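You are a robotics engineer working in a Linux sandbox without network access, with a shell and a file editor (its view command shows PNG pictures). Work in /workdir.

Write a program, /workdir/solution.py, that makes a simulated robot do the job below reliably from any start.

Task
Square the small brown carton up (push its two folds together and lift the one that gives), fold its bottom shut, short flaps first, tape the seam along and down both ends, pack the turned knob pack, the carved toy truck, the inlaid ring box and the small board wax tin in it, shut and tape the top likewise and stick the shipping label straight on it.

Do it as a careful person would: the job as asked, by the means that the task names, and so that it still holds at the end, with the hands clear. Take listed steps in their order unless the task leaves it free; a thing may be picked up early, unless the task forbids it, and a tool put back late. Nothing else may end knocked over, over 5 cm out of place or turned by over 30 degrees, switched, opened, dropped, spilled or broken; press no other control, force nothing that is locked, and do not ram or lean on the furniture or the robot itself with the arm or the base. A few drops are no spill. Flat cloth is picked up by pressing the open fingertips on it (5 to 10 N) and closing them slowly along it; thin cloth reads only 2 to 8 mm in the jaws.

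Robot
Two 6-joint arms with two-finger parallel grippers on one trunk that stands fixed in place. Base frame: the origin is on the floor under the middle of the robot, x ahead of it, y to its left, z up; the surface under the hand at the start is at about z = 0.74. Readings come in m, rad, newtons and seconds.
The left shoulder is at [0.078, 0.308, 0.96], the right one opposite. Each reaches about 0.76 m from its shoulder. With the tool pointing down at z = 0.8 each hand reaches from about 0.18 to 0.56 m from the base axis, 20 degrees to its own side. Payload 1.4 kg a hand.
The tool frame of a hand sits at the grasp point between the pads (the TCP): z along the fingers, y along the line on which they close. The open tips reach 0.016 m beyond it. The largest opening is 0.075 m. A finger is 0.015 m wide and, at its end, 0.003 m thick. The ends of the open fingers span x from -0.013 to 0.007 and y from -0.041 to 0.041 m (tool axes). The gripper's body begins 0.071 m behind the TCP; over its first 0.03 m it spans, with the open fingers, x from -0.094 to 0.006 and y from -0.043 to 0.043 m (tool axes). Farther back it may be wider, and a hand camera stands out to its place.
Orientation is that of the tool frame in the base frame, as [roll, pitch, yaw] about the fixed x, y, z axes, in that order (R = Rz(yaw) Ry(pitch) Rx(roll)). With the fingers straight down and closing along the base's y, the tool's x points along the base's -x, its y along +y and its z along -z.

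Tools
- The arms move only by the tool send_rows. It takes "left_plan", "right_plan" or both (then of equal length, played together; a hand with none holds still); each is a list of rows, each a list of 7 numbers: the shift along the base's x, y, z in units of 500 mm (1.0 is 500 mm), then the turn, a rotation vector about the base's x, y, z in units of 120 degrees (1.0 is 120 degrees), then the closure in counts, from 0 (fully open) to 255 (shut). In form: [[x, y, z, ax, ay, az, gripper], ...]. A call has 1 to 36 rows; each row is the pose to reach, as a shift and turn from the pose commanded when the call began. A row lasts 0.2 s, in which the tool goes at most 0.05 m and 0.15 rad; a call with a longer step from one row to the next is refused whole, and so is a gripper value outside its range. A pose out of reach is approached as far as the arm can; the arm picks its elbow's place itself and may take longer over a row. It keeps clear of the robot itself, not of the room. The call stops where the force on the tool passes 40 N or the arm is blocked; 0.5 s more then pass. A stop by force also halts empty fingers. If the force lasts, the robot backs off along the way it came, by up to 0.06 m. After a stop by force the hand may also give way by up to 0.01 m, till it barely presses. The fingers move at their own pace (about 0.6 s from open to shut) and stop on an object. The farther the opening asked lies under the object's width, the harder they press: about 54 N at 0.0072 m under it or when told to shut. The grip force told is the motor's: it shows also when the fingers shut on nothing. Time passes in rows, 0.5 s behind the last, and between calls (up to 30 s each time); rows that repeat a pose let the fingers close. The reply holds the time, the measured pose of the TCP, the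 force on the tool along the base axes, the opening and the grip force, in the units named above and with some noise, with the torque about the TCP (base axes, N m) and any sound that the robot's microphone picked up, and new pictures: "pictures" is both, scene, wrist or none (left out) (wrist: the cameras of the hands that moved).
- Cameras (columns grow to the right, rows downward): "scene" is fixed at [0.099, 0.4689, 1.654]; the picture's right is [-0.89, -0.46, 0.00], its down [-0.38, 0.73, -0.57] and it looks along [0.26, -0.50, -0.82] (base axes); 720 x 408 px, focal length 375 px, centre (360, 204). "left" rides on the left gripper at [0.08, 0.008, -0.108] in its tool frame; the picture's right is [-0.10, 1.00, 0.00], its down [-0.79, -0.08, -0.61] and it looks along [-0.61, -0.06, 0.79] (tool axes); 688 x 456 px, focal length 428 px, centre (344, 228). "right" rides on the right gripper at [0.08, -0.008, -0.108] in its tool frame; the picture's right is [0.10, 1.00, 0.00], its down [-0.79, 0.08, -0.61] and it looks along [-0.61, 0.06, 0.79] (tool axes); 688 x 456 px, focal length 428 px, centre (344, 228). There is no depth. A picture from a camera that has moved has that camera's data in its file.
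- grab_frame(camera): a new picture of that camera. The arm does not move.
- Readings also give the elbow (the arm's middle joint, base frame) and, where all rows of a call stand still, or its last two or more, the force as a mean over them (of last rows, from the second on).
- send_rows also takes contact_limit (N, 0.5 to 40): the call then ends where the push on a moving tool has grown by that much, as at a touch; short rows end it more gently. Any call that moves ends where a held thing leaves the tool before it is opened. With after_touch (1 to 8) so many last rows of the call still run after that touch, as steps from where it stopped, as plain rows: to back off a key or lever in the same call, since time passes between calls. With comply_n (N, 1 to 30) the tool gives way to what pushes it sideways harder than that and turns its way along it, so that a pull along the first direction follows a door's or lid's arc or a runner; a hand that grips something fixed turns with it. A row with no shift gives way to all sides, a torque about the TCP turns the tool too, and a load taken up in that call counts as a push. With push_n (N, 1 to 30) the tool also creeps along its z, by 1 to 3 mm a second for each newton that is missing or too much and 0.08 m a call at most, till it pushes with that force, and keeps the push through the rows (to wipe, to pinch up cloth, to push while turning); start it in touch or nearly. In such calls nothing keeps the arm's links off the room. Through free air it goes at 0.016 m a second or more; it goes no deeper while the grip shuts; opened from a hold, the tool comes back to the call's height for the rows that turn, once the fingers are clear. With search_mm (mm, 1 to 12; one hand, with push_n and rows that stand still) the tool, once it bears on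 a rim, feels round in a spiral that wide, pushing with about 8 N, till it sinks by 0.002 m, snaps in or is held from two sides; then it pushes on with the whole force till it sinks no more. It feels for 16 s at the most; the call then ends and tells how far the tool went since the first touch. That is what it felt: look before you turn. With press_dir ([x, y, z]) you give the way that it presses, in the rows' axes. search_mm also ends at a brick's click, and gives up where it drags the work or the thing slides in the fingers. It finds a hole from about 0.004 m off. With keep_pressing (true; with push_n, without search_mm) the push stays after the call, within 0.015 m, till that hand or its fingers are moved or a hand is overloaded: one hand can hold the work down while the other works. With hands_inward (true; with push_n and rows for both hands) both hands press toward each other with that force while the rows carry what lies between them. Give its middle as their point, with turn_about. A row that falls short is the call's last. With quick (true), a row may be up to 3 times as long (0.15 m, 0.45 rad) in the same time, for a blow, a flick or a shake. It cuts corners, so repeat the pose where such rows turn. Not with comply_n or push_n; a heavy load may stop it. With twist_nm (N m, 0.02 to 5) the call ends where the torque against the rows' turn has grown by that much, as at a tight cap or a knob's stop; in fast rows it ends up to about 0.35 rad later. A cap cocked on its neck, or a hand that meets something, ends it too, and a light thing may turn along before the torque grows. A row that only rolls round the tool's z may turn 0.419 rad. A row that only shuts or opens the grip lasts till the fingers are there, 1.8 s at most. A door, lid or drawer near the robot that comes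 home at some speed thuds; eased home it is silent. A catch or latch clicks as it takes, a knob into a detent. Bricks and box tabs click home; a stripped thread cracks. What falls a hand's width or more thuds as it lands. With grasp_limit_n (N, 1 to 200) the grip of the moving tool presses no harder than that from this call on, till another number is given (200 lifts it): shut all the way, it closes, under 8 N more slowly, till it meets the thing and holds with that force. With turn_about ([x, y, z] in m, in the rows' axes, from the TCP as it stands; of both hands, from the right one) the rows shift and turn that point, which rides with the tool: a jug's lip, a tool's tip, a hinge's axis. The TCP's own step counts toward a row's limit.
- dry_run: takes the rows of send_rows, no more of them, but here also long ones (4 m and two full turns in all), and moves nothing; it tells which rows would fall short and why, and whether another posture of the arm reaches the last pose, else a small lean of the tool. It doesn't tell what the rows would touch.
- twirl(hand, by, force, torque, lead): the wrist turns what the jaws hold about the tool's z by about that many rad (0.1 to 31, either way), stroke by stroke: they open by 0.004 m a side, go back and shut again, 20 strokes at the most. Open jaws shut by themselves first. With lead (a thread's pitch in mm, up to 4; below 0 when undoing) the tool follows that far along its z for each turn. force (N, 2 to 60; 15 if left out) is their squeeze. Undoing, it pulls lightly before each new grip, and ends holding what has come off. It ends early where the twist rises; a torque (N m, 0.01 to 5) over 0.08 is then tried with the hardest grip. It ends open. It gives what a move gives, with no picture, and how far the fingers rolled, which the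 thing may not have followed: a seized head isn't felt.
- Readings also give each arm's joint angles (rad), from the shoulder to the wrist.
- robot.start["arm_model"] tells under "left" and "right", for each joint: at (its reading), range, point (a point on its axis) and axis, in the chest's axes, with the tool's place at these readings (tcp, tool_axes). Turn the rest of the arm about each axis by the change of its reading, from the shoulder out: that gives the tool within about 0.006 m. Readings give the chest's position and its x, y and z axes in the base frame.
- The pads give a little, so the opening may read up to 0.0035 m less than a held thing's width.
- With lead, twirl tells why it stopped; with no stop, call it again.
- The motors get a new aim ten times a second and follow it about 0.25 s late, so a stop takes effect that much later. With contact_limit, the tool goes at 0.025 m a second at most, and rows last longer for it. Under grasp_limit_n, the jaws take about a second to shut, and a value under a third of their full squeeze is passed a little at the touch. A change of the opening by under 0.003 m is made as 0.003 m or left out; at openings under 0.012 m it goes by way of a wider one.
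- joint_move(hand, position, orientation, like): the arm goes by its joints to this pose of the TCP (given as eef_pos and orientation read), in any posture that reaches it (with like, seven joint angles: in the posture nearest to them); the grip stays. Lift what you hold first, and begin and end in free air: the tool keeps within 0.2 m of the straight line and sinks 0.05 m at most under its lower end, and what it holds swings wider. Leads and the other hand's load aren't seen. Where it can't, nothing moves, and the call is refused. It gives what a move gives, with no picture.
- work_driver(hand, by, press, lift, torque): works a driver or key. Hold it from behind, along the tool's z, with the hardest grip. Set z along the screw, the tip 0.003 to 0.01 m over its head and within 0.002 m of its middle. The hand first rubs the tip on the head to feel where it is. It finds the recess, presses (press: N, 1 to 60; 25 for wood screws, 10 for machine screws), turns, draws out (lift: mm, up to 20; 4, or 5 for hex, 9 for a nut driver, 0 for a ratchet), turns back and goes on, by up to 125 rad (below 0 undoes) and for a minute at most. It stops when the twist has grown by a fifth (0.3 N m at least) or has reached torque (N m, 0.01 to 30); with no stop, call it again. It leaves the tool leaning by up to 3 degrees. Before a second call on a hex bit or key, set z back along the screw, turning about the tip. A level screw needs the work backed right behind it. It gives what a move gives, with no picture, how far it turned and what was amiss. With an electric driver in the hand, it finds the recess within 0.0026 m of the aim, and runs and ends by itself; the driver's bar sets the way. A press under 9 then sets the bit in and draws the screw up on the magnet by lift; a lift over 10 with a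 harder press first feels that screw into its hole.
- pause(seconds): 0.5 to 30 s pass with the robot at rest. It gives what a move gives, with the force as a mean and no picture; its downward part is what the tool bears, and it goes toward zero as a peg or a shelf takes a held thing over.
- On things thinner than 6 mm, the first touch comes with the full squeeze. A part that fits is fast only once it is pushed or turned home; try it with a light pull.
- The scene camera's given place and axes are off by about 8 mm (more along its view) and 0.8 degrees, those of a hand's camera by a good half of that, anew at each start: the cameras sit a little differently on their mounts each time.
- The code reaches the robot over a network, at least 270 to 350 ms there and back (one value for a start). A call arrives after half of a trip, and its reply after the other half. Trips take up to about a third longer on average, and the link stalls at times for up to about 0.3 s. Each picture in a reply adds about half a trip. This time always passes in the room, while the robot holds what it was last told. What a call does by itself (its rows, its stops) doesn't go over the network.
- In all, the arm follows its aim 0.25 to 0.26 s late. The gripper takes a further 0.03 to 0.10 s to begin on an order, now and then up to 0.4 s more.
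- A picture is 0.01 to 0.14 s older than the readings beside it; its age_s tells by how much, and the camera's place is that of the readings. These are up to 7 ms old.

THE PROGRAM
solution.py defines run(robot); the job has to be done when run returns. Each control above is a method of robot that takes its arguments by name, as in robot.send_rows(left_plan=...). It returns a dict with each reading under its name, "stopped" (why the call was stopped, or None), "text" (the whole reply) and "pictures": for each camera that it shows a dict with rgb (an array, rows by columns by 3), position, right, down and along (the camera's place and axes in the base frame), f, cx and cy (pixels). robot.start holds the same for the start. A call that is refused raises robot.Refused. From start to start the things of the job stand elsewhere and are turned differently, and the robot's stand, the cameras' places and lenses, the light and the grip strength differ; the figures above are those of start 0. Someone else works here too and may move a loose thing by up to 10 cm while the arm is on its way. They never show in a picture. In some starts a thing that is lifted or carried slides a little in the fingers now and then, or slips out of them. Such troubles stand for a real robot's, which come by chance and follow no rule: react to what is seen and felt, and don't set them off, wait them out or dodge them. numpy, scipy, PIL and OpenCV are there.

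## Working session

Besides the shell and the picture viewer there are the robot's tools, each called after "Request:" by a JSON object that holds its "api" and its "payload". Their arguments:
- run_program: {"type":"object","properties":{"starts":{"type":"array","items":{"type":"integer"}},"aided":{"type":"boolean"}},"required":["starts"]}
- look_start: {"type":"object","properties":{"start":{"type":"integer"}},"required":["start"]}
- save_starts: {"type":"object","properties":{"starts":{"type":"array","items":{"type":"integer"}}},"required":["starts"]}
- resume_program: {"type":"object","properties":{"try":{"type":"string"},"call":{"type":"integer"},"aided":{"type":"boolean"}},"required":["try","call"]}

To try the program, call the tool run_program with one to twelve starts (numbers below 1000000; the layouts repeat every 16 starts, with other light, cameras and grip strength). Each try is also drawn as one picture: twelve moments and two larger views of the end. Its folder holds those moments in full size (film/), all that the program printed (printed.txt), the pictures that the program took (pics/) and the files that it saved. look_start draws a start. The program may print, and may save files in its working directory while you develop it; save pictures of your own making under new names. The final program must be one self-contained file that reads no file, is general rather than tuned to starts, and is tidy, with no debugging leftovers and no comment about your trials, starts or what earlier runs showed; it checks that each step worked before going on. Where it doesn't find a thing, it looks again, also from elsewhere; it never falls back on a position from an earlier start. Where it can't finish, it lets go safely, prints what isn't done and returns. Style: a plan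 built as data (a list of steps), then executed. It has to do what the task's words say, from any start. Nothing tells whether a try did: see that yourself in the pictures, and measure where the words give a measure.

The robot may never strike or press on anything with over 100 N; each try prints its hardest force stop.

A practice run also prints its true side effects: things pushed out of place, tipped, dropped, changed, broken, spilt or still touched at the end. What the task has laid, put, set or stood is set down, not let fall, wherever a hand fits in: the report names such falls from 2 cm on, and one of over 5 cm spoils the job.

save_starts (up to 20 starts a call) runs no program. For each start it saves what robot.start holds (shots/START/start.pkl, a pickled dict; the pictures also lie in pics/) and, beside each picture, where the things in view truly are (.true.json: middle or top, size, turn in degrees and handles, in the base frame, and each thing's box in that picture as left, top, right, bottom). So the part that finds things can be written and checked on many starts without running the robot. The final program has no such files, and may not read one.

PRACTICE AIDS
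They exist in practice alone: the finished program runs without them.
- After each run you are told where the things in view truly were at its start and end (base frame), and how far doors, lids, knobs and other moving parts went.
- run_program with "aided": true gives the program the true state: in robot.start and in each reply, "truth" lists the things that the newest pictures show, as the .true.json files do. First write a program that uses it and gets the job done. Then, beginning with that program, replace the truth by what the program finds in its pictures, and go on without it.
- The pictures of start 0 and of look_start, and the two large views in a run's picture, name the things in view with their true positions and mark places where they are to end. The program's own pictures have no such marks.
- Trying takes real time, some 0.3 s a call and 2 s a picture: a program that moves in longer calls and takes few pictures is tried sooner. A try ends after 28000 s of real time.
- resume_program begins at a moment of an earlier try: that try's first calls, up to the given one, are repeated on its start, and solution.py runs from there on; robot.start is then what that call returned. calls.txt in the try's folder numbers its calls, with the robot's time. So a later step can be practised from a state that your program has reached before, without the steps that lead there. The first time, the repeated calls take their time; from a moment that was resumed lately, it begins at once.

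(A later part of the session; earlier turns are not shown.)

```bash
cd /workdir; cat fin/j_seal.py fin/l_label.py
```

```text
# ---------------------------------------------------------------- shutting and taping an end

SHEARS = (0, 0.7, 1.4, 2.1, -1.5, -2.3, -3.1, -3.9, 0, 0.7, -0.7)       # N


def press_in(job, hold, hands):
    """Pushes the flaps in by stages, each with the force that the last one took. False where a flap catches for good.

    While the flaps pass the rim, a shear pulls the carton square so that they fit between its walls. Where one catches
    on a wall, more shear is tried, and then less.
    """
    shears = list(np.clip(0.27 * (90 - job.carton.skew), 0, 1.8) * (hold.DEEP > 90) + V(*SHEARS))
    efforts, lifts, history = np.ones(len(hands)), np.zeros(len(hands)), [np.full(len(hands), -90)] * 2
    for _ in range(34):
        angles, felt, sunk = np.transpose([hold.felt(hand, job.arms[hand]) for hand in hands])
        job.log_fold(angles, felt, sunk)
        if all((angles > hold.DEEP + hold.PAST - 4) | (angles > hold.DEEP - 17) & (angles < history[-2] + 3)): return True
        if 70 < angles.min() < min(100, history[-1].min() + 2.5): shears.pop(0)
        if not shears or np.ptp(angles) > 60 or any((sunk > 15) & (angles < 45)): break
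        history.append(angles)
        if angles.mean() > 12: efforts = np.clip(0.3 * efforts + 0.7 * felt, 0.8, 1.7)
        lifts = np.clip(lifts + 0.7 * sunk, 0, 12)
        goals = np.minimum(np.maximum(angles, 0) + 13, min(max(angles.min(), 0) + 28, hold.DEEP + hold.PAST))
        job.move({hand: hold.push(hand, goal, effort, 0, shears[0] * (50 < angles.min() < 100), lift)
                  for hand, goal, effort, lift in zip(hands, goals, efforts, lifts)}, step=5)
    return False


def fold_pair(job, kind):
    """Pushes two facing flaps well past where they are to stay, and holds them there while their creases set."""
    def standing(): return [hand for hand in HANDS if job.carton.upper[kind.FLAPS[hand]] < 0.7 * kind.REST]
    def pushes(*steps): return {hand: [hold.push(hand, *step) for step in steps] for hand in hands}

    hold, hands = job.hold(kind), standing() or HANDS
    starts = {hand: hold.push(hand, 0, 0, 24) if hand in hands else hold.brace(hand, 0).back(0, 30) for hand in HANDS}
    job.gather({hand: way.back(0, 30) for hand, way in starts.items()})
    for hand in {*HANDS} - {*hands}: job.move({hand: [hold.brace(hand, 0.3), hold.brace(hand, 1)]}, step=8, hold=2)
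    job.move(pushes((0, 0, 24), (0, 0, 5)), step=15)
    done = press_in(job, hold, hands)
    if done: job.call('pause', seconds=CREASE_SETS)
    reached = min(hold.DEEP, *(hold.felt(hand, job.arms[hand])[0] for hand in hands))
    job.move(pushes(*[(angle,) for angle in reached * V(0.8, 0.65, 0.47)]), step=15)
    job.withdraw({hand: arm.goal().back(0, 60) for hand, arm in job.arms.items()})
    job.carton = job.carton.with_flaps([kind.FLAPS[hand] for hand in hands], kind.REST if done else max(0.5 * reached, 0))
    job.see_carton()
    return done and not standing()


def fold_short(job):
    bring_back(job)
    if not fold_pair(job, ShortFolding): raise Trouble('a short flap does not stay folded')


def fold_long(job):
    """Folds the long flaps. They wedge on a short flap that has sprung up too far, which is then folded again."""
    bring_back(job)
    if fold_pair(job, LongFolding): return
    if job.carton.upper[::2].max() < 25: fold_short(job)
    raise Trouble('a long flap does not stay folded')


def up_and_over(job, hold):
    """Rolls the gun up the near wall, and on till it is felt to have gone over the edge."""
    end, push = hold.END, V(-5.5, 0, 0)
    job.play({'right': [hold.roller(end, hold.LOW), hold.roller(end, hold.LOW, push)],
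              'left': [hold.shut(0, 40, V(0, 0, -16)), hold.shut(0, 40, V(3, 0, -16))]}, step=8, hold=3)
    job.play({'right': hold.roller(end, 34, push)}, step=6)
    wall = hold.miss(job.right)[0]
    if abs(wall + hold.GIVE) > 16: raise Trouble('the roller does not meet the wall where it should')
    hold.off = V(wall + hold.GIVE, 0, 0)
    for down in range(26, -20, -5):
        job.play({'right': hold.roller(end, down, 0.8 * push)}, step=5)
        if hold.miss(job.right)[0] < -hold.GIVE - 5: break
    else:
        raise Trouble('the roller does not get over the edge')
    job.play({'right': [hold.roller(end - 16, 0, V(-2, 0, -1)), hold.roller(end - 20, 0, V(-0.5, 0, -6))],
              'left': hold.shut(0, 40, V(0, 0, -16))}, step=4, hold=1)


def over_and_down(job, hold):
    """Lets the roller over the far edge, rolls it down that wall and tips the gun till its blade cuts the tape."""
    end, push = -hold.END, V(5.5, 0, 0)
    hold.off = hold.off + UP * (hold.miss(job.right)[2] + hold.GIVE - 2)
    job.play({'right': [hold.roller(end + 8, 1, -3 * UP), hold.roller(end - 10, 8), hold.roller(end - 10, 31)]}, step=6)
    job.play({'right': hold.roller(end, 31, push), 'left': hold.steady(0, V(-3, 0, -16))}, hold=3)
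    if hold.miss(job.right)[0] > 25: raise Trouble('the roller does not meet the wall where it should')
    job.heard = ''
    job.play({'right': hold.roller(end, hold.LOW, push)}, step=5)
    for tipped in hold.CUT + V(0, 6, 12):
        job.play({'right': hold.roller(end, hold.LOW, push, tipped)}, turn=0.04, hold=1)
        if 'snap' in job.heard: break
    job.play({'right': [hold.roller(end, hold.LOW, ZERO, hold.CUT), hold.roller(end - 22, hold.LOW, ZERO, hold.CUT)],
              'left': hold.steady(0, V(0, 0, -16))}, step=8)


def lay_tape(job):
    """Tapes the seam in one stroke. Tells whether the tape was heard to pay out all along it without tearing."""
    hold, press = job.hold(Taping), -6 * UP
    job.go('left', hold.shut(62, 75)); job.settle('left')
    job.travel('right', hold.roller(hold.END + 25, hold.LOW), job.boxes('gun'), turn=0.08); job.settle('right')
    job.play({'left': [hold.shut(30, 75, -3 * UP), hold.shut(10, 60, -8 * UP), hold.shut(0, 40, -14 * UP)]}, step=10, hold=3)
    up_and_over(job, hold)
    job.heard = ''
    job.play({'right': hold.roller(hold.PAUSE, 0, press)}, step=7)
    job.carton = job.carton.but(upper=[90] * 4)
    job.withdraw({'left': hold.shut(25, 40)})
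    job.play({'left': [hold.steady(30), hold.steady(3), hold.steady(0, -16 * UP)]}, step=10, hold=1)
    job.play({'right': [hold.roller(x, 0, press) for x in (0, -55, -103)]}, step=8)
    laid = job.heard.count('rip') >= 3 and 'snap' not in job.heard
    over_and_down(job, hold)
    job.withdraw({'left': hold.steady(50)})
    job.rest('left', boxes=job.boxes('gun'))
    job.withdraw({'right': hold.roller(-hold.END - 22, -45, ZERO, hold.CUT)})
    if not laid: job.carton = hold.carton
    return laid


def tape_seen(job):
    """Whether the flaps are seen to stay shut, with tape all along their seam."""
    views = job.see_carton()
    at, top = job.carton.frame, job.carton.rim + BOARD
    contrasts = V(*[tape_contrast(views, at(x, 0, top), at.along(0, 1)) for x in range(-90, 91, 45)])
    job.log_tape(contrasts, views)
    return job.carton.upper.min() > 80 and (contrasts < 0.15).sum() < 2


def tape(job):
    if job.carton.upper[::2].min() < 0.7 * LongFolding.REST: fold_long(job)
    lay_gun_ready(job)
    pick(job, 'gun', lambda: (0, 'right', GUN_GRIP))
    laid = lay_tape(job)
    set_down(job, 'right')
    if not (tape_seen(job) and laid): raise Trouble('the tape does not lie as it should')

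# ---------------------------------------------------------------- labelling

def labelling(job, room, spot):
    holds = [Labelling.suited(room, carton=job.carton.but(spot=spot), feeder=job.spots['feeder'], roll=roll) for roll in (90, -90)]
    return min(holds, key=lambda hold: hold.left_over)


def make_way_to_label(job):
    """Slides the carton aside where it stands too near the feeder."""
    tried = []
    for aside in np.arange(0, 0.13, 0.025):
        tried.append(labelling(job, fixtures(job), job.carton.spot - V(0, aside, 0)))
        if tried[-1].left_over < 1: break
    hold = min(tried, key=lambda hold: hold.left_over)
    slide(job, Turning, hold.carton.spot, lambda job: labelling(job, fixtures(job), job.carton.spot).left_over < 1.2)


def peel(job, hold):
    """Pinches the label's end and peels it off the feeder."""
    for hold.deeper in (0, 3, -3, 6):
        views = list(job.tour('left', [on_table(*hold.feeder)(0, -10, LABEL_HEIGHT)] * 2, job.boxes(), (0.23, 0.3)))
        spot, share = fit_label(views, hold.feeder, (14, 8, 4))
        if share < 0.6: spot = feeder(views + [job.eyes.look('scene')])
        job.log_text(f'label {spot is not None and fmt(spot * V(1000, 1000, 1))} {share:.2f}')
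        if spot is None: continue
        job.spots['feeder'] = hold.feeder = spot
        job.gather({'left': hold.peel(0, 36).back(40)})
        job.move({'left': hold.peel(0, 36)}, step=8, hold=1); job.settle('left')
        job.move({'left': hold.peel(0)}, hold=3)
        job.log_text(f'gap {job.left.gap:.2f}')
        if 0.05 < job.left.gap < 1:
            job.move({'left': [hold.peel(share) for share in (0.25, 0.5, 1)]}, step=5, hold=1)
            job.go('left', hold.lay(55))
            if job.left.gap > 0.15 or fit_label([job.eyes.look('scene')], spot, (8, 4))[1] < 0.6: return
        else:
            job.move({'left': hold.peel(0, 36)}, hold=2)
            job.withdraw({'left': hold.peel(0, 36).back(45)}, step=8)
    raise Trouble('the label cannot be taken')


def straighten(job, hold):
    """Holds the label over the carton, and takes out what it is seen to hang askew or aside."""
    x = V(hold.HALF - LABEL[1] * cos(55), 0, job.carton.rim + LABEL[1] * sin(55), 0, 45)
    for _ in range(2):
        job.go('left', hold.lay(55)); job.settle('left')
        sides = [job.carton.frame.along(ahead, -0.5, 1) for ahead in (0.1, 0.7)]
        views = list(job.tour('right', hold.hanging(x)[0][:1] * 2, job.boxes() + hold.hanging(x), (0.2, 0.32), sides))
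        seen, share = fit_outline(views, hold.hanging, x, V(8, 8, 8, 8, 6), (20, 12, 6, 4), field=paper)
        job.log_hang(seen - x, share, views, hold.hanging(seen))
        if share < 0.4 or (abs(seen[1]) < 9 and abs(seen[3]) < 3): return
        hold.aside, hold.askew = hold.aside + seen[1], hold.askew + seen[3]
    job.move({'left': hold.lay(55)}, step=8, hold=1)


def dab(job, hold, x, y):
    job.move({'right': hold.dab(x, y, 12)})
    job.move({'right': [hold.dab(x, y, 3), *(hold.dab(x, y, 0, force) for force in (2, 4, 6))]}, step=5, hold=1)


def label(job):
    hold = labelling(job, job.room('carton'), job.carton.spot)
    job.log_hold(hold)
    job.rest('right')
    peel(job, hold)
    straighten(job, hold)
    job.move({'left': [hold.lay(angle) for angle in (40, 25, 7)]}, step=5, hold=1)
    job.go('right', hold.dab(25, 0, 25))
    dab(job, hold, 25, 0)
    job.move({'left': hold.lay(7, 14)}, hold=2)
    job.withdraw({'left': hold.lay(7, 14).back(35)}, step=5)
    job.withdraw({'right': hold.dab(25, 0, 30)})
    job.rest('left')


def press_label(job):
    """Presses the whole label down, from the end that is stuck already to the one that was held."""
    hold = labelling(job, job.room('carton'), job.carton.spot)
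    def seen():
        views = job.see_carton('right')
        return fit_outline(views, hold.hanging, V(-hold.HALF, 0, job.carton.rim + BOARD, 0, 0), V(10, 10, 0.5, 8, 0.5), (24, 14, 6, 4), field=paper)

    (start, aside, _, askew, _), share = seen()
    if share < 0.5: raise Trouble('the label is not to be seen on the carton')
    hold.carton = job.carton
    job.go('right', hold.dab(45, 0, 25))
    for k, along in enumerate(np.linspace(LABEL[1] - 9, 7, 7)):
        for across in (-26, 0, 26)[::(-1) ** k]:
            x, y, _ = V(start, aside, 0) + Rz(askew) @ V(along, across, 0)
            dab(job, hold, x, y)
            job.move({'right': hold.dab(x, y, 10)})
    job.withdraw({'right': job.right.goal().back(0, 40)})
    x, share = seen()
    job.log_text(f'label lies {fmt(x, 1)} {share:.2f}')
    if share < 0.5 or abs(x[3]) > 8: raise Trouble('the label does not lie straight')
```

```bash
cd /workdir; grep -h -i "stop" runs/10[01]_start*/calls.txt | sed 's/^[0-9 .]*//' | cut -c1-260 | sed 's/[0-9.]\+/N/g' | sort | uniq -c | sort -rn | head; head -c 600 runs/101_start60/calls.txt; grep -h "commanded" runs/*/printed.txt runs/*/log.txt 2>/dev/null | sed 's/.*stopped/stopped/' | sed 's/[0-9.]\+/N/g' | cut -c1-250 | sort | uniq -c | sort -rn | head -20
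```

```text
1 2.6 s send_rows
2 5.5 s send_rows
3 5.8 s grab_frame
4 8.1 s send_rows
5 8.4 s grab_frame
6 14.9 s send_rows
7 15.2 s grab_frame
8 18.7 s send_rows
9 19.1 s grab_frame
10 22.7 s send_rows
11 23.0 s grab_frame
12 31.5 s send_rows
13 34.1 s send_rows
14 34.5 s grab_frame
15 37.1 s send_rows
16 37.4 s grab_frame
17 40.7 s send_rows
18 41.0 s grab_frame
19 45.9 s send_rows
20 46.2 s grab_frame
21 50.7 s send_rows
22 53.4 s send_rows
23 53.7 s grab_frame
24 56.8 s send_rows
25 57.1 s grab_frame
26 63.4 s send_rows
27 63.7 s grab_frame
28 67.5 s send_rows
29 67.8 s grab_frame
30 70.7 s send_rows
3     26 stopped in row N (left hand): the arm was blocked (hand on the other arm); the commanded p []
      6 stopped in row N (left hand): the force on the tool passed its limit at N N (the readings are from after the stop); the commanded pose is now the measured one []
      5 stopped in row N (right hand): the held thing left the tool; the commanded pose is now the []
      4 stopped in row N (right hand): the held thing left the tool; the commanded pose is now th []
      2 stopped in row N (left hand): the held thing left the tool; the commanded pose is now the  []
      2 stopped in row N (left hand): the arm was blocked (arm near the other arm); the commanded  []
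      1 stopped in row N (right hand): the force on the tool passed its limit at N N (the readings are from after the stop); the commanded pose is now the measured one []
      1 stopped in row N (left hand): the held thing left the tool; the commanded pose is now the measured one []
      1 stopped in row N (left hand): the arm was blocked (hand on something outside); the commanded pose is now the measured one']
      1 stopped in row N (left hand): the arm was blocked (hand on something outside); the commanded pose is now the measured one []
```

```bash
cd /workdir; cat fin/e_find.py
```

```text
# ---------------------------------------------------------------- finding the things

LOOKS = {   # a thing's parts: their colour, and points on their skin in its frame
    'knob pack': [('blue', block(GOODS['knob pack'], (0, 0, 18)))],
    'ring box': [('brown', block(GOODS['ring box'], (0, 0, 19)))],
    'toy truck': [('tan', np.vstack([block((92, 28, 16), (0, 0, 15)), block((26, 28, 2), (0, 0, 37))]))],
    'wax tin': [('green', np.vstack([disc(23, 30), disc(26, 19), disc(26, 1)]))],
    'gun': [('red', disc(36, 54, *ROLL[:2])), ('red', block((124, 17, 35), ZERO) @ Rz(-4) + V(-84, -18, 28))]}
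SYMMETRY = {'knob pack': 180, 'ring box': 90, 'toy truck': 180, 'wax tin': 1, 'gun': 360}
TIN_RIM = 0.013         # the grey rim that parts the tin's green top from its green side
COMPASS = np.array([(cos(a), sin(a)) for a in range(0, 360, 20)])


class Patch:
    """A patch of one colour in a view: how far it reaches in each direction, where its edge is not hidden."""

    def __init__(self, view, contour, blind, cloud):
        self.view, self.cloud = view, cloud
        reach = contour @ COMPASS.T; ends = contour[reach.argmax(0)]
        self.reach, self.free = reach.max(0) + 0.5, ~blind[ends[:, 1], ends[:, 0]]
        self.at = view.on_level((contour.min(0) + contour.max(0)) / 2, TABLE + cloud[:, 2].mean() / 1000)
        self.mm = (self.at - view.p) @ view.R[:, 2] / view.f * 1000
        self.size = (self.reach[:9] + self.reach[9:]).max() * self.mm / norm(cloud[:, None] - cloud, axis=2).max()

    def misses(self, spot):
        """By how many mm the part's outline passes the patch's, were the thing at spot."""
        at = on_table(*spot)
        return ((self.view.px(at.origin + self.cloud @ at.R.T / 1000) @ COMPASS.T).max(0) - self.reach)[self.free] * self.mm


def patches(view, colour, cloud, covered):
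    """The patches of a colour that are about as large as a part."""
    blind = view.hidden | view.cover(*covered)
    join = 3 + 2 * int(TIN_RIM * view.f / (view.p[2] - TABLE) / 2) * (colour == 'green')
    mask = cv2.morphologyEx((view.colour(colour) & ~blind).astype('uint8'), cv2.MORPH_OPEN, np.ones((2, 2), 'uint8'), anchor=(0, 0))
    mask = cv2.morphologyEx(np.roll(mask, (1, 1), (0, 1)), cv2.MORPH_CLOSE, np.ones((join, join), 'uint8'))
    blind[[0, -1]] = blind[:, [0, -1]] = True; blind = grown(blind, 2)
    contours = [c[:, 0] for c in cv2.findContours(mask, cv2.RETR_EXTERNAL, cv2.CHAIN_APPROX_SIMPLE)[0] if cv2.contourArea(c) > 25]
    found = [Patch(view, c, blind, cloud) for c in contours]
    return [p for p in found if 0.45 < p.size < 1.35 and p.free.sum() > 6 and 0.13 < p.at[0] < 0.85 and -0.75 < p.at[1] < 0.5]


def locate(name, views, covering, near=None):
    """The spot of a thing in the views (or None) and its patches. The boxes covering hide what looks like it."""
    covered = [c + (SIGNS * (h + 0.004)) @ A.T for c, A, h in covering]
    parts = [[p for v in views for p in patches(v, colour, cloud, covered)] for colour, cloud in LOOKS[name]]
    seeds = [p for p in parts[0] if near is None or norm(p.at[:2] - near[:2]) < 0.2]
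    best, offset = (9, None, []), LOOKS[name][0][1].mean(0) * V(1, 1, 0) / 1000
    while seeds:
        seed = max(seeds, key=lambda s: sum(p.free.sum() for p in seeds if norm(p.at - s.at) < 0.025))
        seeds = [p for p in seeds if norm(p.at - seed.at) > 0.025]
        own = [p for p in parts[0] if norm(p.at - seed.at) < 0.04] + [p for k in parts[1:] for p in k if 0.09 < norm(p.at - seed.at) < 0.17]

        def misses(spot, scale): return softened(np.concatenate([p.misses(spot) for p in own]) / scale)

        middle = np.median([p.at for p in own if p.cloud is seed.cloud], 0)
        spot = min((V(*(middle - Rz(yaw) @ offset)[:2], yaw) for yaw in range(-180, 180, 10)), key=lambda s: norm(misses(s, 6)))
        for scale in (4, 1.5): spot = least_squares(misses, spot, args=(scale,), x_scale=V(0.001, 0.001, 1), max_nfev=12).x
        fitting = {p: (abs(p.misses(spot)) < 4 + p.mm).sum() for p in own}
        own = [p for p in own if fitting[p] > 0.6 * p.free.sum()]
        score = sum(map(fitting.get, own))
        if score > best[0] and len({id(p.cloud) for p in own}) == len(parts): best = score, spot, own
    return best[1:]


def paper(view):
    """How white each pixel is; unknown where the robot is seen."""
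    return np.where(view.hidden, np.nan, np.clip((view.light - 0.45) / 0.35, 0, 1) * np.clip(1.3 - 1.6 * view.brown, 0, 1)).astype('float32')


def fit_label(views, spot, reaches):
    return fit_outline(views, lambda x: shape('feeder', x)[1:], spot, V(0.01, 0.01, 4), reaches, field=paper)


def feeder(views):
    """The spot of the label on its feeder: a white rectangle with a dark margin on three sides."""
    def pattern(X):
        label, top = outside(X, V(*LABEL[:2]) / 2) < 0, outside(X - V(0, 38), V(60, 47)) < 0
        return (label & (X[..., 1] > -15)) * 1.0 - (top & ~label)
    score, spot = best_match(votes(views, paper, GRID + UP * LABEL_HEIGHT / 1000), pattern, range(-180, 0, 4))
    return fit_label(views, spot, (8, 5, 3))[0] if score > 90 else None


def leaflet(views, covering):
    """The spot of the leaflet's foot: that of the leaning plane on which the views agree about its drawings."""
    y, s = np.meshgrid(np.arange(-0.35, 0.45, 0.005), np.arange(0.02, 0.24, 0.005))
    plane = np.stack([s * sin(LEAFLET_LEAN), y, s * cos(LEAFLET_LEAN)], -1)
    fields = [np.where(v.hidden | grown(v.cover(*corners(covering)), 4), np.nan, v.brown).astype('float32') for v in views]

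    def agreement(x, yaw):
        X = V(x, -0.3, TABLE) + plane @ Rz(yaw).T
        laid = [np.where((X - v.p) @ v.R[:, 2] > 0.05, v.sample(f, v.px(X)), np.nan) for v, f in zip(views, fields)]
        marks = np.nan_to_num([cv2.blur(a, (3, 3)) - cv2.GaussianBlur(a, (11, 11), 4) for a in laid])
        return marks.sum(0) ** 2 - (marks ** 2).sum(0)

    x, yaw = max(itertools.product(np.arange(0.52, 0.9, 0.008), (-5, 0, 5)), key=lambda c: agreement(*c).sum())
    weight = np.sqrt(np.maximum(agreement(x, yaw).sum(0), 0))
    return shifted(V(x, -0.3, yaw), 0, 1000 * y[0][np.convolve(weight, np.hanning(91) ** 0.3, 'same').argmax()])


def table_edges(views):
    """The x of the table's near edge, and the y of its right and left edges: where, going outward, the brightness steps down."""
    laid, x, y = np.array([laid_on(v, np.minimum(v.light, 0.9), GRID) for v in views]), GRID[:, 0, 0], GRID[0, :, 1]
    def stretch(values, start, end): return np.flatnonzero((values - start) * (values - end) < 0)[::1 if end > start else -1]

    def edge(lines, places):
        steps = np.ma.median(np.ma.masked_invalid(lines[..., :-6] - lines[..., 6:]).mean(0), 0).filled(0)
        peaks, _ = find_peaks(np.convolve(steps, np.hanning(7) / 3, 'same'), height=0.16)
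        return places[3 + peaks[0]] if len(peaks) else places[-1]

    rows = stretch(x, 0.42, 0.132)
    near = edge(laid[:, rows][..., stretch(y, -0.6, 0.3)].swapaxes(1, 2), x[rows])
    lines = laid[:, stretch(x, near + 0.02, near + 0.4)]
    return near, [edge(lines[..., columns], y[columns]) for columns in (stretch(y, -0.55, -1), stretch(y, 0.15, 1))]


def fit_carton(views, carton):
    """The carton's state fitted to the views, and the share of its outline that fits."""
    def state(x): return carton.but(spot=x[:3], skew=x[3], upper=x[4:8], lower=x[8:])
    squared = carton.skew > 20
    flaps = [np.where((angles < 60) & free, 4, 0.01) for angles, free in ((carton.upper, squared), (carton.lower, squared and carton.lying))]
    spread = np.r_[0.02, 0.02, 5, 8 if carton.skew > 6 and carton.lower.min() < 45 else 0.01, *flaps]
    x = np.r_[carton.spot, carton.skew, carton.upper, carton.lower]
    x, share = fit_outline(views, lambda x: state(x).boxes(), x, spread, (24, 14, 8, 5))
    return state(x), share


def card_measure(views):
    """A function of the carton's state: by how many square cm card outweighs other things within its outline in the views."""
    fields = [np.nan_to_num(view.card() - 0.5) for view in views]

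    def shown(carton):
        C = corners(carton.boxes())
        return sum(field[v.cover(*C)].sum() * (100 * norm(v.p - carton.middle.origin) / v.f) ** 2 for v, field in zip(views, fields))
    return shown


def seen_carton(views, states):
    """The carton as the views show it, and the share of its outline that fits. It is sought about the states, the first
    being the likeliest; then each upper flap is tried open and folded."""
    shown = card_measure(views)
    def best(fits): return max(fits, key=lambda fit: shown(fit[0]) + 8 * (fit is fits[0]))

    fit = best([fit_carton(views, state) for state in states])
    if fit[1] < 0.65: fit = best([fit] + [fit_carton(views, sought_carton(views, state)) for state in states])
    for _ in range(4 * (not fit[0].lying)):
        other = max(fit[0].variants(), key=shown)
        if shown(other) < shown(fit[0]) + 5: break
        last, fit = fit, best([fit, fit_carton(views, other)])
        if fit is last: break
    return fit


def sought_carton(views, carton):
    """The carton at the spot, up to 0.13 m from its own, where its outline best parts card from other things."""
    shifts = np.array([(x, y, 0) for x, y in itertools.product(np.arange(-0.128, 0.13, 0.008), repeat=2)])
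    fields, best = [v.card() for v in views], (-np.inf,)
    for turn in range(-45, 46, 5):
        boxes, score = carton.but(spot=carton.spot + V(0, 0, turn)).boxes(), np.zeros(len(shifts))
        for view, field in zip(views, fields):
            marks, n = outline(view, boxes, 0.02)
            if not len(marks): continue
            uv = view.px(on_edges(corners(boxes), marks) + shifts[:, None]); n = n * 0.008 * view.f / norm(view.p - carton.middle.origin)
            score += np.nansum(view.sample(field, uv - n) - view.sample(field, uv + n), 1)
        best = max(best, (score.max(), score.argmax(), turn))
    return carton.but(spot=carton.spot + V(*shifts[best[1], :2], best[2]))


def tape_contrast(views, at, across):
    """How much a place on the carton differs in colour from the card to either side of it; nan where it is not seen."""
    X = at + np.outer((-45, -8, 0, 8, 45), across) / 1000
    found = []
    for view in views:
        colours = np.array([laid_on(view, field, X[None])[0] for field in (view.strength, np.log(view.light))]).T
        found.append(norm(colours[1:4].mean(0) - colours[[0, 4]], axis=1).min())
    return np.fmax.reduce(found, initial=np.nan)
```

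```bash
cd /workdir; sed -n 96,182p runs/101_start58/log.txt | grep -v "arm was blocked" | sed 's/#[0-9]* NOTE.*//' | cut -c1-900
```

```text
  see #192 [412 -102 -38] 0.79 n5 sk83 [-0 0 1 -1] err[-6 -5 0]1
3 stand it bottom up #192 cpu2 real630 m281 lW=84 c[366 -156 866]-39/90
  ShortFolding 40 39 14 2 -20 19 -8 -19 -115 17 | 0.7
  [-6 -6] [-0.2 0.3] [2 3];  [10 13] [1.2 1.1] [3 6] 15 14;  [19 31] [1.2 0.8] [5 5] 25 29;  [32 41] [0.9 0.9] [6 3] 36 39;  [47 55] [0.7 0.6] [4 -4] 50 54;  [62 67] [0.7 0.7] [2 -5] 63 66;  [81 86] [0.4 0.6] [-2 -4] 79 84;  [102 98] [0.5 1.1] [-4 -4] 99 96;  [124 114] [0.5 1.4] [-6 -1] 120 115;  
  #207 realigned right
  [129 115] [-0.0 0.2] [-7 1] 124 118;  [158 120] [0.2 1.5] [-2 2] 150 124;  
  #210 realigned right
  [160 120] [0.0 0.0] [-5 4] 153 124;  
  #213 realigned right
  
  #236 realigned left
  #237 realigned right
  
  #240 realigned left
  #241 realigned right
  see #249 [381 -68 -37] 0.82 n5 sk88 [-1 60 -1 59] err[-6 -4 0]-0
  TROUBLE #249 fold_short: a short flap does not stay folded
  see #261 [381 -67 -37] 0.79 n5 sk89 [-3 60 -1 61] err[-6 -3 0]0
  Shifting 0 45 16 90 0.30 0.00 0.00 | 0.0
  see #279 [419 -106 -38] 0.75 n5 sk89 [-1 60 -1 61] err[-6 -8 0]1
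  ShortFolding 35 39 18 -1 -20 21 -13 -16 -115 12 | 0.4
  [137 118] [0.0 0.0] [-2 12] 145 114;  
  #293 realigned right
  [150 117] [-0.0 -0.0] [-3 14] 156 113;  
  #295 realigned right
  [155 119] [0.0 0.0] [-10 13] 158 114;  
  #297 realigned right
  [159 115] [0.0 0.1] [-9 10] 157 114;  
  #299 realigned right
  [182 115] [-0.2 0.2] [-3 -2] 161 123;  #303 realigned left
  see #311 [409 -85 -36] 0.86 n5 sk88 [-1 84 0 54] err[-6 -5 0]-0
  TROUBLE #311 fold_short: a short flap does not stay folded
  see #323 [408 -85 -36] 0.66 n5 sk88 [-2 84 1 54] err[-7 -5 0]0
  ShortFolding 35 39 17 0 -18 21 -12 -17 -116 13 | 0.4
  [-6] [1.2] [-2] 97 134;  [22] [0.5] [-8] 97 134;  [45] [0.4] [-10] 97 134;  [65] [0.6] [-2] 97 134;  [91] [0.4] [7] 97 134;  [107] [1.1] [2] 119 134;  [114] [1.8] [6] 132 137;  [119] [2.8] [9] 147 138;  [121] [3.0] [9] 152 139;  [123] [2.9] [8] 152 139;  [123] [3.0] [8] 152 139;  [123] [3.0] [8] 152 139;  [123] [3.0] [8] 152 139;  [123] [3.0] [7] 152 139;  [123] [3.0] [8] 152 139;  [123] [3.0] [8] 152 139;  [123] [3.0] [7] 152 139;  [123] [3.0] [7] 152 139;  [123] [3.0] [7] 152 139;  [123] [3.0] [7] 152 139;  [123] [3.0] [7] 152 139;  [123] [3.0] [7] 152 139;  [123] [3.0] [7] 152 139;  [123] [3.0] [7] 152 139;  [123] [3.0] [7] 152 139;  [123] [3.0] [7] 153 139;  [123] [3.0] [7] 153 139;  [123] [3.0] [8] 153 139;  [124] [3.0] [7] 153 139;  [124] [3.0] [7] 153 139;  [124] [3.0] [7] 153 139;  [124] [3.0] [7] 153 139;  [124] [3.0] [7] 153 139;  [124] [3.0] [7] 153 139;  see #374 [454 -114 
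  TROUBLE #374 fold_short: a short flap does not stay folded
  see #386 [453 -114 -36] 0.74 n5 sk87 [-2 84 0 62] err[-6 -5 0]0
  Shifting 0 45 16 90 0.30 0.00 0.00 | 0.0
  see #404 [424 -104 -38] 0.77 n5 sk86 [-0 84 1 62] err[-10 -4 0]0
  ShortFolding 39 38 17 1 -23 21 -13 -18 -115 12 | 0.6
  [-6 -5] [0.9 -0.4] [-1 2] 97 83;  [22 36] [0.6 0.0] [-7 -1] 97 83;  [43 76] [0.5 0.2] [2 -10] 97 83;  [60 92] [0.8 0.3] [15 -1] 97 92;  [90 111] [0.6 -0.0] [13 6] 97 107;  [120 135] [0.7 0.8] [10 22] 148 118;  
  #416 realigned left
  #417 realigned right
  [122 -176] [0.0 0.0] [9 50] 153 133;  see #429 [509 -128 -58] 0.79 n5 sk87 [-2 84 3 84] err[-4 -5 0]0
  TROUBLE #429 fold_short: a short flap does not stay folded
  see #441 [508 -128 -59] 0.66 n5 sk87 [-1 84 2 84] err[-5 -6 0]-1
  Shifting -24 34 16 90 0.30 0.00 0.00 | 0.1
  see #459 [423 -107 -39] 0.69 n5 sk89 [-2 84 2 84] err[-5 -5 0]-1
  ShortFolding 37 38 18 0 -21 21 -12 -17 -116 13 | 0.4
  [135 168] [0.0 0.0] [8 22] 156 146;  
  #473 realigned left
  #474 realigned right
  [140 174] [0.1 0.1] [6 22] 160 151;  [145 179] [1.1 0.8] [2 20] 160 157;  [146 177] [1.4 0.8] [4 20] 160 156;  [146 177] [1.7 0.9] [3 20] 159 155;  see #489 [431 -107 -39] 0.87 n5 sk90 [-1 84 -0 84] err[-4 -5 0]-0
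4 fold the short bottom flaps #489 cpu30 real1302 m282 
  LongFolding -2 51 35 25 -78 40 -1 -48 | 0.1
  [-4 -5] [-0.1 0.4] [2 2] 97 93;  [15 13] [0.9 1.0] [4 1] 14 14 97 93;  [39 29] [0.6 0.7] [2 3] 35 29 97 93;  [57 45] [0.7 0.8] [-1 1] 53 43 97 93;  [74 62] [0.8 0.6] [-1 -2] 71 58 97 93;  [85 77] [0.9 0.8] [-2 -4] 84 74 97 93;  [86 83] [0.8 0.8] [-1 -4] 84 81 97 93;  see #511 [430 -107 -40] 0.83 n5 sk89 [46 84 50 84] err[-7 -6 0]0
  gaps {'0.0': 12}
5 fold the long bottom flaps #511 cpu2 real1356 m282 
  gun #511 0.0 r0[485 -572 0][385 -552 50]
#515 r[297 -376 71] F[-0 -0 -0] g55 bb=50 fb=47 lb=97 lW=89 rb=93 c[389 -165 866]-40/90
#516 r[296 -377 26] F[0 -0 -0] g55 
```

```bash
cd /workdir; sed -n 232,400p runs/101_start62/log.txt | grep -v NOTE | cut -c1-150; tail -5 runs/101_start62/printed.txt
```

```text
#520 r[-10 -24 39] F[0 0 1] g39 
#521 r[-5 4 243] F[0 1 -1] g39 
  see #526 [412 -130 -36] 0.92 n3 sk90 [2 3 0 2] err[-2 0 2]1
10 pack the toy truck #526 cpu3 real1440 m318 ft=-3 lW=89 c[459 -70 792]-37/90
  ring #526 0.6 l30[355 181 -177][269 36 90]
#530 l[-248 201 67] F[0 -0 0] 
#531 l[-231 216 28] F[-0 -0 1] 
#532 l[-228 215 29] F[-1 -0 1] g52 
#533 l[-229 216 86] F[0 0 -1] g52 
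#535 l[-212 48 42] F[0 -0 -0] g52 
#536 l[-208 42 28] F[0 -0 -1] g52 
#537 l[-217 51 30] F[1 -1 -3] g52 
#538 l[-216 50 30] F[1 -0 -2] 
#539 l[-223 64 89] F[-0 -0 -0] 
#543 r[-217 53 79] F[-0 -0 -0] 
#544 r[-219 55 61] F[-0 0 -1] 
#545 r[-218 53 34] F[0 0 -1] 
#546 r[-219 52 33] F[0 0 -0] g52 
#547 r[-218 52 86] F[0 0 0] g52 
  ring #554 4.9 l20[184 86 26][249 16 60]
  #558 realigned left
#558 l[-317 29 135] F[0 0 0] 
  #560 realigned left
#560 l[-317 29 135] F[0 0 0] 
#561 l[-319 26 119] F[0 0 0] 
#562 l[-318 30 134] F[0 -0 0] 
  ring #562 4.8 r10[189 88 25][269 36 90]
  #565 realigned right
  #568 realigned right
#568 r[-318 24 140] F[0 0 0] 
  #570 realigned right
#570 r[-318 25 140] F[0 0 0] 
#571 r[-318 25 124] F[0 0 0] 
#572 r[-316 26 141] F[-0 0 -0] 
  ring #572 6.7 l20[194 88 29][249 16 60]
  #577 realigned left
#577 l[-312 36 134] F[-0 -0 -0] 
  #579 realigned left
#579 l[-310 37 133] F[0 0 0] 
#580 l[-311 34 118] F[0 0 0] 
#581 l[-311 37 133] F[-0 -0 -1] 
  ring #581 8.1 r10[187 87 24][269 36 90]
  #584 realigned right
  #587 realigned right
#587 r[-317 18 140] F[0 0 0] 
  #589 realigned right
#589 r[-318 19 140] F[0 0 0] 
#590 r[-318 18 124] F[0 0 -0] 
#591 r[-316 19 141] F[-0 -0 -0] 
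  ring #591 8.2 l0[193 88 27][349 76 60]
  #594 realigned left
  #596 realigned left
  #598 realigned left
  ring #605 9.1 r10[186 85 28][269 36 0]
  #610 realigned right
#610 r[-285 27 136] F[0 0 -0] 
  #612 realigned right
#612 r[-286 27 136] F[0 0 -0] 
#613 r[-285 27 120] F[0 0 -0] 
#614 r[-286 26 134] F[-0 -0 1] 
  ring #614 9.8 l0[186 93 30][349 76 60]
  #617 realigned left
  #619 realigned left
  #621 realigned left
  TROUBLE #635 pack: the ring box cannot be picked up
#636 l[-180 236 244] F[-1 -1 -0] r[-219 -165 265] F[3 -3 2] 
  see #647 [409 -129 -37] 0.76 n5 sk90 [1 2 -1 3] err[-5 -0 2]0
  ring #647 10.3 l10[182 85 27][249 16 150]
  wax  #647 0.1 l0[260 123 5][269 236 5]
#651 l[-269 116 70] F[0 -0 -3] 
#652 l[-271 117 53] F[0 -0 -4] 
#653 l[-273 117 53] F[-0 -0 -4] 
#654 l[-271 114 23] F[-0 -0 -3] 
#655 l[-272 115 21] F[-0 -0 -1] g54 
#656 l[-270 116 81] F[0 -1 -5] g54 
#658 l[-332 216 37] F[0 -1 -4] g54 
#659 l[-330 213 21] F[0 -0 -5] g54 
#660 l[-329 210 20] F[0 -0 -4] g54 
#661 l[-332 206 23] F[0 0 -4] g54 
#662 l[-334 205 23] F[0 0 -3] 
#663 l[-328 209 88] F[-0 0 -2] 
  ring #664 7.6 l30[182 85 27][269 116 0]
  #668 realigned left
#668 l[-309 40 131] F[0 0 0] 
  #670 realigned left
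#670 l[-308 40 131] F[0 0 0] 
#671 l[-310 34 116] F[0 0 0] 
#672 l[-308 41 131] F[-0 -1 -1] 
  ring #672 7.4 l0[185 87 25][289 116 -120]
  #674 realigned left
  ring #688 6.9 l0[185 84 22][289 116 -120]
#692 l[-331 11 133] F[0 0 0] 
#693 l[-331 11 133] F[0 0 0] 
#694 l[-330 12 117] F[-0 -0 0] 
#695 l[-333 11 132] F[0 -0 2] 
  ring #695 7.8 l10[185 84 22][289 116 -30]
  #697 realigned left
  #700 realigned left
#700 l[-330 52 135] F[-0 0 0] 
  #702 realigned left
#702 l[-330 52 135] F[-0 -0 -0] 
#703 l[-331 52 119] F[-0 -0 -0] 
#704 l[-331 52 135] F[0 -0 0] 
  ring #704 8.3 l10[187 82 25][289 116 -120]
  ring #712 8.3 l10[185 88 24][289 116 -120]
  #716 realigned left
#716 l[-299 60 123] F[-0 -0 1] 
  #718 realigned left
#718 l[-296 58 122] F[-0 -0 0] 
#719 l[-296 58 106] F[-0 -0 0] 
#720 l[-300 56 119] F[-0 -0 1] 
  ring #720 9.6 l30[185 88 24][269 116 0]
#723 l[-296 61 67] F[-0 -0 -0] 
#724 l[-309 41 28] F[-0 1 2] 
#725 l[-311 39 27] F[0 2 2] g52 
#726 l[-308 40 63] F[0 0 0] g52 
#728 l[-259 113 43] F[0 -0 -1] g52 
#729 l[-265 109 25] F[-0 0 -0] g52 
#730 l[-265 108 26] F[0 0 0] g52 
#731 l[-255 113 28] F[-0 0 0] g52 
#732 l[-255 113 28] F[-0 0 1] 
#733 l[-248 121 88] F[0 0 1] 
#739 r[-239 128 79] F[0 -0 -0] 
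#740 r[-237 125 60] F[0 0 -1] 
#741 r[-237 125 58] F[0 0 -0] 
#742 r[-239 126 34] F[0 -0 -0] 
#743 r[-239 123 26] F[1 -1 2] 
#744 r[-237 124 10] F[0 -1 2] 
#745 r[-236 124 101] F[0 0 1] 
  ring #745 0.0 l0[292 113 -1][289 116 -120]
  TROUBLE #758 pack: the ring box is not to be seen
#759 l[-357 159 245] F[-1 -0 3] r[63 -339 304] F[-0 -0 0] 
  see #771 [410 -130 -36] 0.87 n5 sk90 [1 3 -2 1] err[-4 -1 2]1
  ring #771 0.0 l0[292 113 -1][289 116 -120]
  ring #780 1.7 l20[201 141 5][289 116 60]
#783 l[-317 106 69] F[0 1 3] 
#784 l[-318 106 54] F[0 0 2] 
#785 l[-319 104 56] F[0 0 2] 
#786 l[-329 97 27] F[0 0 2] 
#787 l[-330 96 26] F[0 1 3] g52 
```

```bash
cd /workdir; cat fin/h_carry.py fin/k_pack.py
```

```text
# ---------------------------------------------------------------- carrying things

TAKEN_AT = {'knob pack': V(0, 0, 29), 'toy truck': V(0, 0, 31), 'ring box': V(0, 0, 29), 'wax tin': V(0, 0, 25), 'gun': V(-75, -18, 25)}
JAWS = {'knob pack': 48, 'toy truck': 28, 'ring box': 52, 'wax tin': 56, 'gun': 23}     # a thing's width between the pads, mm
GENTLE_SQUEEZE = 20     # N
HOPELESS = 14           # an awkwardness at which a move is not tried
WEIGHT = {'gun': (V(30, -5, 25), 4), **{name: (V(0, 0, 18), 1) for name in GOODS}}      # where its weight acts, and that weight


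def grips(name, tilts, point=None):
    """The tool's places on a thing, at these tilts and from each side that the thing can be taken from."""
    point, sides = TAKEN_AT[name] if point is None else point, range(0, 360, np.clip(SYMMETRY[name], 30, 180))
    return [Frame(Rz(az * (name in GOODS)) @ point / 1000, tool(az, tilt)) for az in sides for tilt in tilts]


def grasp(spot, grip, gap=None, up=0):
    """The waypoint at which the hand has the grip on a thing at spot."""
    at = on_table(*spot)
    return Way(at(*grip.origin * 1000) + UP * up / 1000, at.R @ grip.R, gap, pt=ZERO)


def wide(name): return min(JAWS[name] + 32, 75)
def eyeing(way): return way.but(p=way.p + UP * 0.03 + way.R @ V(0.04, 0, -0.07))


def awkwardness(room, hand, name, spot, grip):
    """How much stands against a hand taking a thing from spot, or leaving it there, with this grip."""
    way = grasp(spot, grip, wide(name))
    if way.solve(hand)[1] < 0: return 50
    points = way.p + hand_points(way.gap / 1000) @ way.R.T
    strain = [s for w in (way, way.back(50), eyeing(way)) for s in room.strain({hand: w}, shape(name, spot)[::2] * (name == 'gun'))]
    missed = sum(hand == other and norm(way.p - w.p) < 0.02 and norm(way.R - w.R) < 0.4 for other, w in room.missed)
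    return norm(strain + [room.keeps(points[:len(FINGER)], 10), room.keeps(points[len(FINGER):], 28) / 2]) + 0.5 * (1 + way.R[2, 2]) + 3 * missed


def pick(job, name, choose):
    """Takes a thing up from the table. choose() gives the awkwardness, the hand, the grip and whatever goes with them."""
    sought = False
    for _ in range(7):
        cost, *choice = choose()
        if cost > HOPELESS:
            if job.find(name) > 0.01: continue
            raise Trouble(f'there is no way to move the {name}')
        hand, grip = choice[:2]; arm = job.arms[hand]
        job.rest(OTHER[hand])
        job.go(hand, eyeing(grasp(job.spots[name], grip, 75)))
        spot = job.spot_of(name, [job.eyes.look(hand)], job.spots[name])
        sought = spot is None and not sought
        if sought: job.find(name)
        if sought or spot is not None and job.note(name, spot) > 0.02: continue
        way = grasp(job.spots[name], grip, wide(name))
        job.move({hand: way.back(45)}, hold=1); job.settle(hand)
        if job.move({hand: [way.back(k) for k in (34, 23, 13, 8, 4, 0)]}, hold=1) and norm(arm.pose(ZERO)[0] - way.p) < 0.012:
            job.move({hand: way.but(gap=0)}, hold=5, grasp_limit_n=FULL_SQUEEZE if name == 'gun' else GENTLE_SQUEEZE)
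        if arm.opening == 0 and (abs(arm.gap - JAWS[name]) < 7 if name == 'gun' else arm.gap > 20):
            arm.load = grip.local(WEIGHT[name][0] / 1000) / 1000, WEIGHT[name][1]
            arm.held = grip.local(GUN_SKIN / 1000 if name == 'gun' else skin(shape(name, ZERO)) - UP * TABLE) / 1000
            job.holding[hand] = name, grip, job.spots[name]
            if job.withdraw({hand: way.but(gap=0).back(0, 55)}, hold=1) and arm.holds(): return choice
        else:
            job.missed.append((hand, way))
        arm.release()
        job.move({hand: Way(gap=75)}, hold=2); job.withdraw({hand: way.but(gap=75).back(30, 45)})
    raise Trouble(f'the {name} cannot be picked up')


def lost(job, name, hand):
    """Whether a thing has slipped out of the hand. It is then taken to lie below that hand."""
    if job.arms[hand].holds(): return False
    job.arms[hand].release()
    job.spots[name] = V(*job.arms[hand].pose(ZERO)[0][:2], 0)
    return True


def bring(job, name, hand, way):
    """Takes the hand that holds a thing to a waypoint. False where the thing slipped out on the way."""
    try:
        job.go(hand, way, job.boxes(name), turn=0.1)
    except Trouble:
        if job.arms[hand].holds(): raise
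    return not lost(job, name, hand)


def put(job, name, hand, grip, spot):
    """Sets the thing in a hand down at spot. False where it slipped out on the way."""
    if not bring(job, name, hand, grasp(spot, grip, up=45)): return False
    job.move({hand: grasp(spot, grip, up=12)}, step=15, hold=1); job.settle(hand)
    if lost(job, name, hand): return False
    job.arms[hand].release()
    job.move({hand: grasp(spot, grip, up=-1)}, step=5, hold=1)
    job.move({hand: grasp(spot, grip, wide(name))}, hold=3)
    job.withdraw({hand: grasp(spot, grip).back(30, 35)})
    job.spots[name] = V(*spot)
    return True


def set_down(job, hand):
    """Sets the thing in a hand down where it was taken from."""
    name, grip, spot = job.holding[hand]
    if not put(job, name, hand, grip, spot): job.find(name)


def carry(job, name, choose):
    """Moves a thing. choose() gives the awkwardness, the hand, the grip and the spot to take it to."""
    for _ in range(4):
        if put(job, name, *pick(job, name, choose)): return
        job.find(name)
    raise Trouble(f'the {name} keeps slipping')


def free_spots(job, name, about, yaws, points=np.zeros((0, 3))):
    """Spots on the table where a thing stands clear of the others and of the points: nearest to about first, tight ones last."""
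    others, (right, left), tight = job.boxes(name), job.sides, []
    places = itertools.product(np.arange(job.near + 0.035, 0.64, 0.02), np.arange(right + 0.04, left - 0.035, 0.02))
    for (x, y), yaw in itertools.product(sorted(places, key=lambda place: norm(place - about[:2]))[:400], yaws):
        own = shape(name, (x, y, yaw)); edges = skin(own[:1])
        if max(job.near - edges[:, 0].min(), right - edges[:, 1].min(), edges[:, 1].max() - left) > -0.005: continue
        clear = distance(skin(own), others).min()
        if clear > 0.012 and distance(points, own).min(initial=1) > 0.028:
            if clear > 0.025: yield V(x, y, yaw)
            else: tight.append(V(x, y, yaw))
    yield from tight


def best_move(job, name, spots, further=lambda spot: 0):
    """The least awkwardness, and its hand, grip and spot, for moving a thing to one of the spots; earlier ones are preferred.

    further(spot) is the awkwardness of what is to be done with the thing from there.
    """
    room, best = job.room(name), (40,)
    hands, tilts = (['right'], range(-50, 51, 10)) if name == 'gun' else (HANDS, range(-30, 41, 10))
    takes = sorted(((awkwardness(room, hand, name, job.spots[name], grip), hand, grip) for hand in hands for grip in grips(name, tilts)), key=lambda t: t[0])
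    for k, spot in enumerate(spots):
        if k * 0.004 + takes[0][0] > best[0] - 0.3: break
        place, move = k * 0.004 + 3 * math.exp((job.near - spot[0]) / 0.03), (best[0],)
        for cost, hand, grip in takes:
            if place + cost < min(move[0], HOPELESS):
                move = min(move, (place + cost + awkwardness(room, hand, name, spot, grip), hand, grip, spot), key=lambda m: m[0])
        if move[1:]: best = min(best, (move[0] + further(spot), *move[1:]), key=lambda m: m[0])
    job.log_choice(name, best)
    return best


def taking_later(job, name):
    """A function of a spot: how awkward it will be to take one of the goods from there when the carton stands ready for it."""
    room = job.room('carton', 'gun', *GOODS)
    room.boxes += Carton(job.layout.standing, False, 90, lower=[90] * 4).boxes()
    return lambda spot: min(awkwardness(room, hand, name, spot, grip) for hand in HANDS for grip in grips(name, (0, 20, 40)))


def clear_away(job, points, names):
    """Moves those of the named things away that stand among the points, or that could not be taken from their spots later."""
    for name in sorted(set(names) & set(job.spots), key=lambda name: -job.spots[name][1]):
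        spot = job.spots[name]
        if name == 'gun': about, yaws, later = spot - V(0, 0.05, 0), (40, 20, 0, -20), lambda spot: 0
        else: about, yaws, later = spot + V(0, 0.05, 0), (*spot[2] + V(0, 45, -45, 90, -90), 0, 90), taking_later(job, name)
        def choose(): return best_move(job, name, free_spots(job, name, about, yaws, points), later)

        if distance(points, shape(name, spot)).min() < 0.02 or (later(spot) > 8 and choose()[0] < 6):
            carry(job, name, choose)
            job.rest()


def move_gun(job, yaw, spots, further=lambda spot: 0):
    """Carries the gun to one of spots(), which are turned to about yaw. Where one grip will not do, it stops half way."""
    def direct(): return best_move(job, 'gun', spots(), further)
    def half_way():
        turn = job.spots['gun'][2] + wrap(yaw - job.spots['gun'][2]) / 2
        return best_move(job, 'gun', free_spots(job, 'gun', V(0.42, -0.5), turn + V(0, 25, -25)))

    if direct()[0] > 8 and half_way()[0] < direct()[0] - 4: carry(job, 'gun', half_way)
    carry(job, 'gun', direct)


def lay_gun_ready(job):
    """Turns the gun on the table so that the right hand can take the grip for taping."""
    def regrip(spot): return awkwardness(job.room('gun'), 'right', 'gun', spot, GUN_GRIP)
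    if regrip(job.spots['gun']) > 1.5:
        points = Sweep(*job.layout.to_come(job.carton)).points
        move_gun(job, 50, lambda: free_spots(job, 'gun', V(0.38, -0.56), (50, 35, 65), points), regrip)


def return_gun(job):
    """Puts the gun back where it lay at first."""
    def at_home(spot): return norm(spot[:2] - job.gun_home[:2]) < 0.03 and abs(wrap(spot[2] - job.gun_home[2])) < 17
    def spots(): return filter(at_home, itertools.chain([job.gun_home], free_spots(job, 'gun', job.gun_home, job.gun_home[2] + V(0, 12, -12))))
    for _ in range(3):
        job.find('gun')
        if at_home(job.spots['gun']): return
        move_gun(job, job.gun_home[2], spots)
    raise Trouble('the gun is not back in its place')

# ---------------------------------------------------------------- packing

# The hand only just fits into the carton, and the short flaps swing down to 40 mm above its floor, so the taller things go
# in the middle. A slot gives the thing's x, y and z there, the hand's lean along and across the carton that keeps it off
# the walls, where on the thing it is held (how far along and how high), and how far it sways out past its neighbours.
SLOTS = {'knob pack': (-16, 42, 0, -4, 22, 12, 32, 0), 'toy truck': (-14, -20, 0, -2, 0, 7, 34, 0),
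         'ring box': (-4, 26, 36, -1, 13, 0, 32, 0), 'wax tin': (74, 19, 0, 40, 11, -2, 28, 3)}
BESIDE, INSIDE, OVER_FLAPS = 25, 65, 200    # mm above the floor


def held_at(name): return V(SLOTS[name][5], 0, SLOTS[name][6])


def in_slot(carton, name, gap=None, up=0, aside=ZERO):
    """The waypoint at which a held thing stands on one of its bottom edges in its slot, or up mm on the way there."""
    at, (x, y, z, lean, cant, _, _, sway) = carton.frame, SLOTS[name]
    x, lean = V(x, lean) + sway * min(max(up, 0) / BESIDE, 1)
    x, y, lean, cant = between(V(x, y, lean, cant), V(min(x, 55), 10, max(lean, 5), 8), np.interp(up, (INSIDE, OVER_FLAPS), (0, 1)))
    edge = V(0, math.copysign(GOODS[name][1] / 2, cant), 0)
    place = V(x, y, 2 * BOARD + up + z * (1 - up / OVER_FLAPS)) + aside - edge + Rx(cant) @ (edge + held_at(name))
    return Way(at(*place), at.R @ Rx(cant) @ tool(0, lean), gap, pt=ZERO)


def packing_take(job, name):
    """A function of a spot: the awkwardness, hand and grip of the best way to take a thing from there for its slot.

    Only the right hand reaches into the carton.
    """
    room, takes = job.room(name), grips(name, SLOTS[name][3:4], held_at(name))
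    return lambda spot: min(((awkwardness(room, 'right', name, spot, grip), 'right', grip) for grip in takes), key=lambda t: t[0])


def hand_over(job, name):
    """Moves a thing to where the right hand can take it for its slot: first between the arms, then to the right."""
    def move(about, further): return best_move(job, name, free_spots(job, name, about, range(-180, 180, 30)), further)

    def direct():
        take = packing_take(job, name)
        return lambda spot: take(spot)[0]

    def by_right():
        at_once, room = direct(), job.room(name)
        return lambda spot: min(at_once(spot), 2.5 + min(awkwardness(room, 'right', name, spot, grip) for grip in grips(name, (10, 30))))

    middle = V(max(0.28, job.near + 0.05), 0.12)
    if by_right()(job.spots[name]) > 4.5 and move(middle, by_right())[0] > 5.5:
        clear_away(job, on_table(*middle).origin + np.vstack([disc(r, 20) for r in (20, 50)]) / 1000, [other for other in GOODS if other != name])
    for about, further in ((middle, by_right), (V(0.33, -0.2), direct)):
        cost = further()(job.spots[name])
        if cost > 4.5 or (cost > 2.2 and move(about, further())[0] < cost - 1.2): carry(job, name, lambda: move(about, further()))


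def lower_in(job, name, hand):
    """Lowers the thing in a hand into its slot and lets it go. Where it meets something, it tries beside that."""
    arm, outward = job.arms[hand], np.sign(V(*SLOTS[name][:2], 0))
    def way(*step): return in_slot(job.carton, name, *step)

    for aside in outward * V((0, 0, 0), (3, 6, 0), (5, -6, 0)):
        job.move({hand: way(None, OVER_FLAPS, aside)}, step=20, hold=1); job.settle(hand)
        job.move({hand: way(None, INSIDE, aside)}, step=12, hold=1); job.settle(hand)
        job.move({hand: [way(None, BESIDE, aside), way(None, 3, aside)]}, step=6, hold=1)
        job.log_text(f'{name} miss {fmt(job.carton.frame.local(arm.pose(ZERO)[0]) - job.carton.frame.local(way(None, 3, aside).p))}')
        if arm.pose(ZERO)[0][2] < way(None, 15).p[2] or not arm.holds(): break
    arm.release()
    job.move({hand: way(None, -2, aside)}, step=4, hold=1)
    job.move({hand: way(min(arm.gap + 9, 75), 0, aside)}, hold=3)
    job.move({hand: [way(None, BESIDE, aside), way(None, INSIDE, aside), way(None, OVER_FLAPS)]}, step=14)


def fell_in(job, name):
    """Looks for a thing that has slipped out of the hand, and tells whether it lies in the carton."""
    def off_opening(): return outside(job.carton.frame.local(on_table(*job.spots[name]).origin)[:2], V(LENGTH, WIDTH) / 2)
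    try:
        job.find(name)
    except Trouble:
        if off_opening() < 60: return True
        raise
    return off_opening() < 0


def pack(job, name):
    def choose():
        hand_over(job, name)
        return packing_take(job, name)(job.spots[name])

    for _ in range(4):
        bring_back(job)
        hand, _ = pick(job, name, choose)
        kept = bring(job, name, hand, in_slot(job.carton, name, None, OVER_FLAPS))
        if kept: lower_in(job, name, hand)
        if kept or fell_in(job, name):
            del job.spots[name]
            return job.see_carton(hand)
    raise Trouble(f'the {name} keeps slipping')
```

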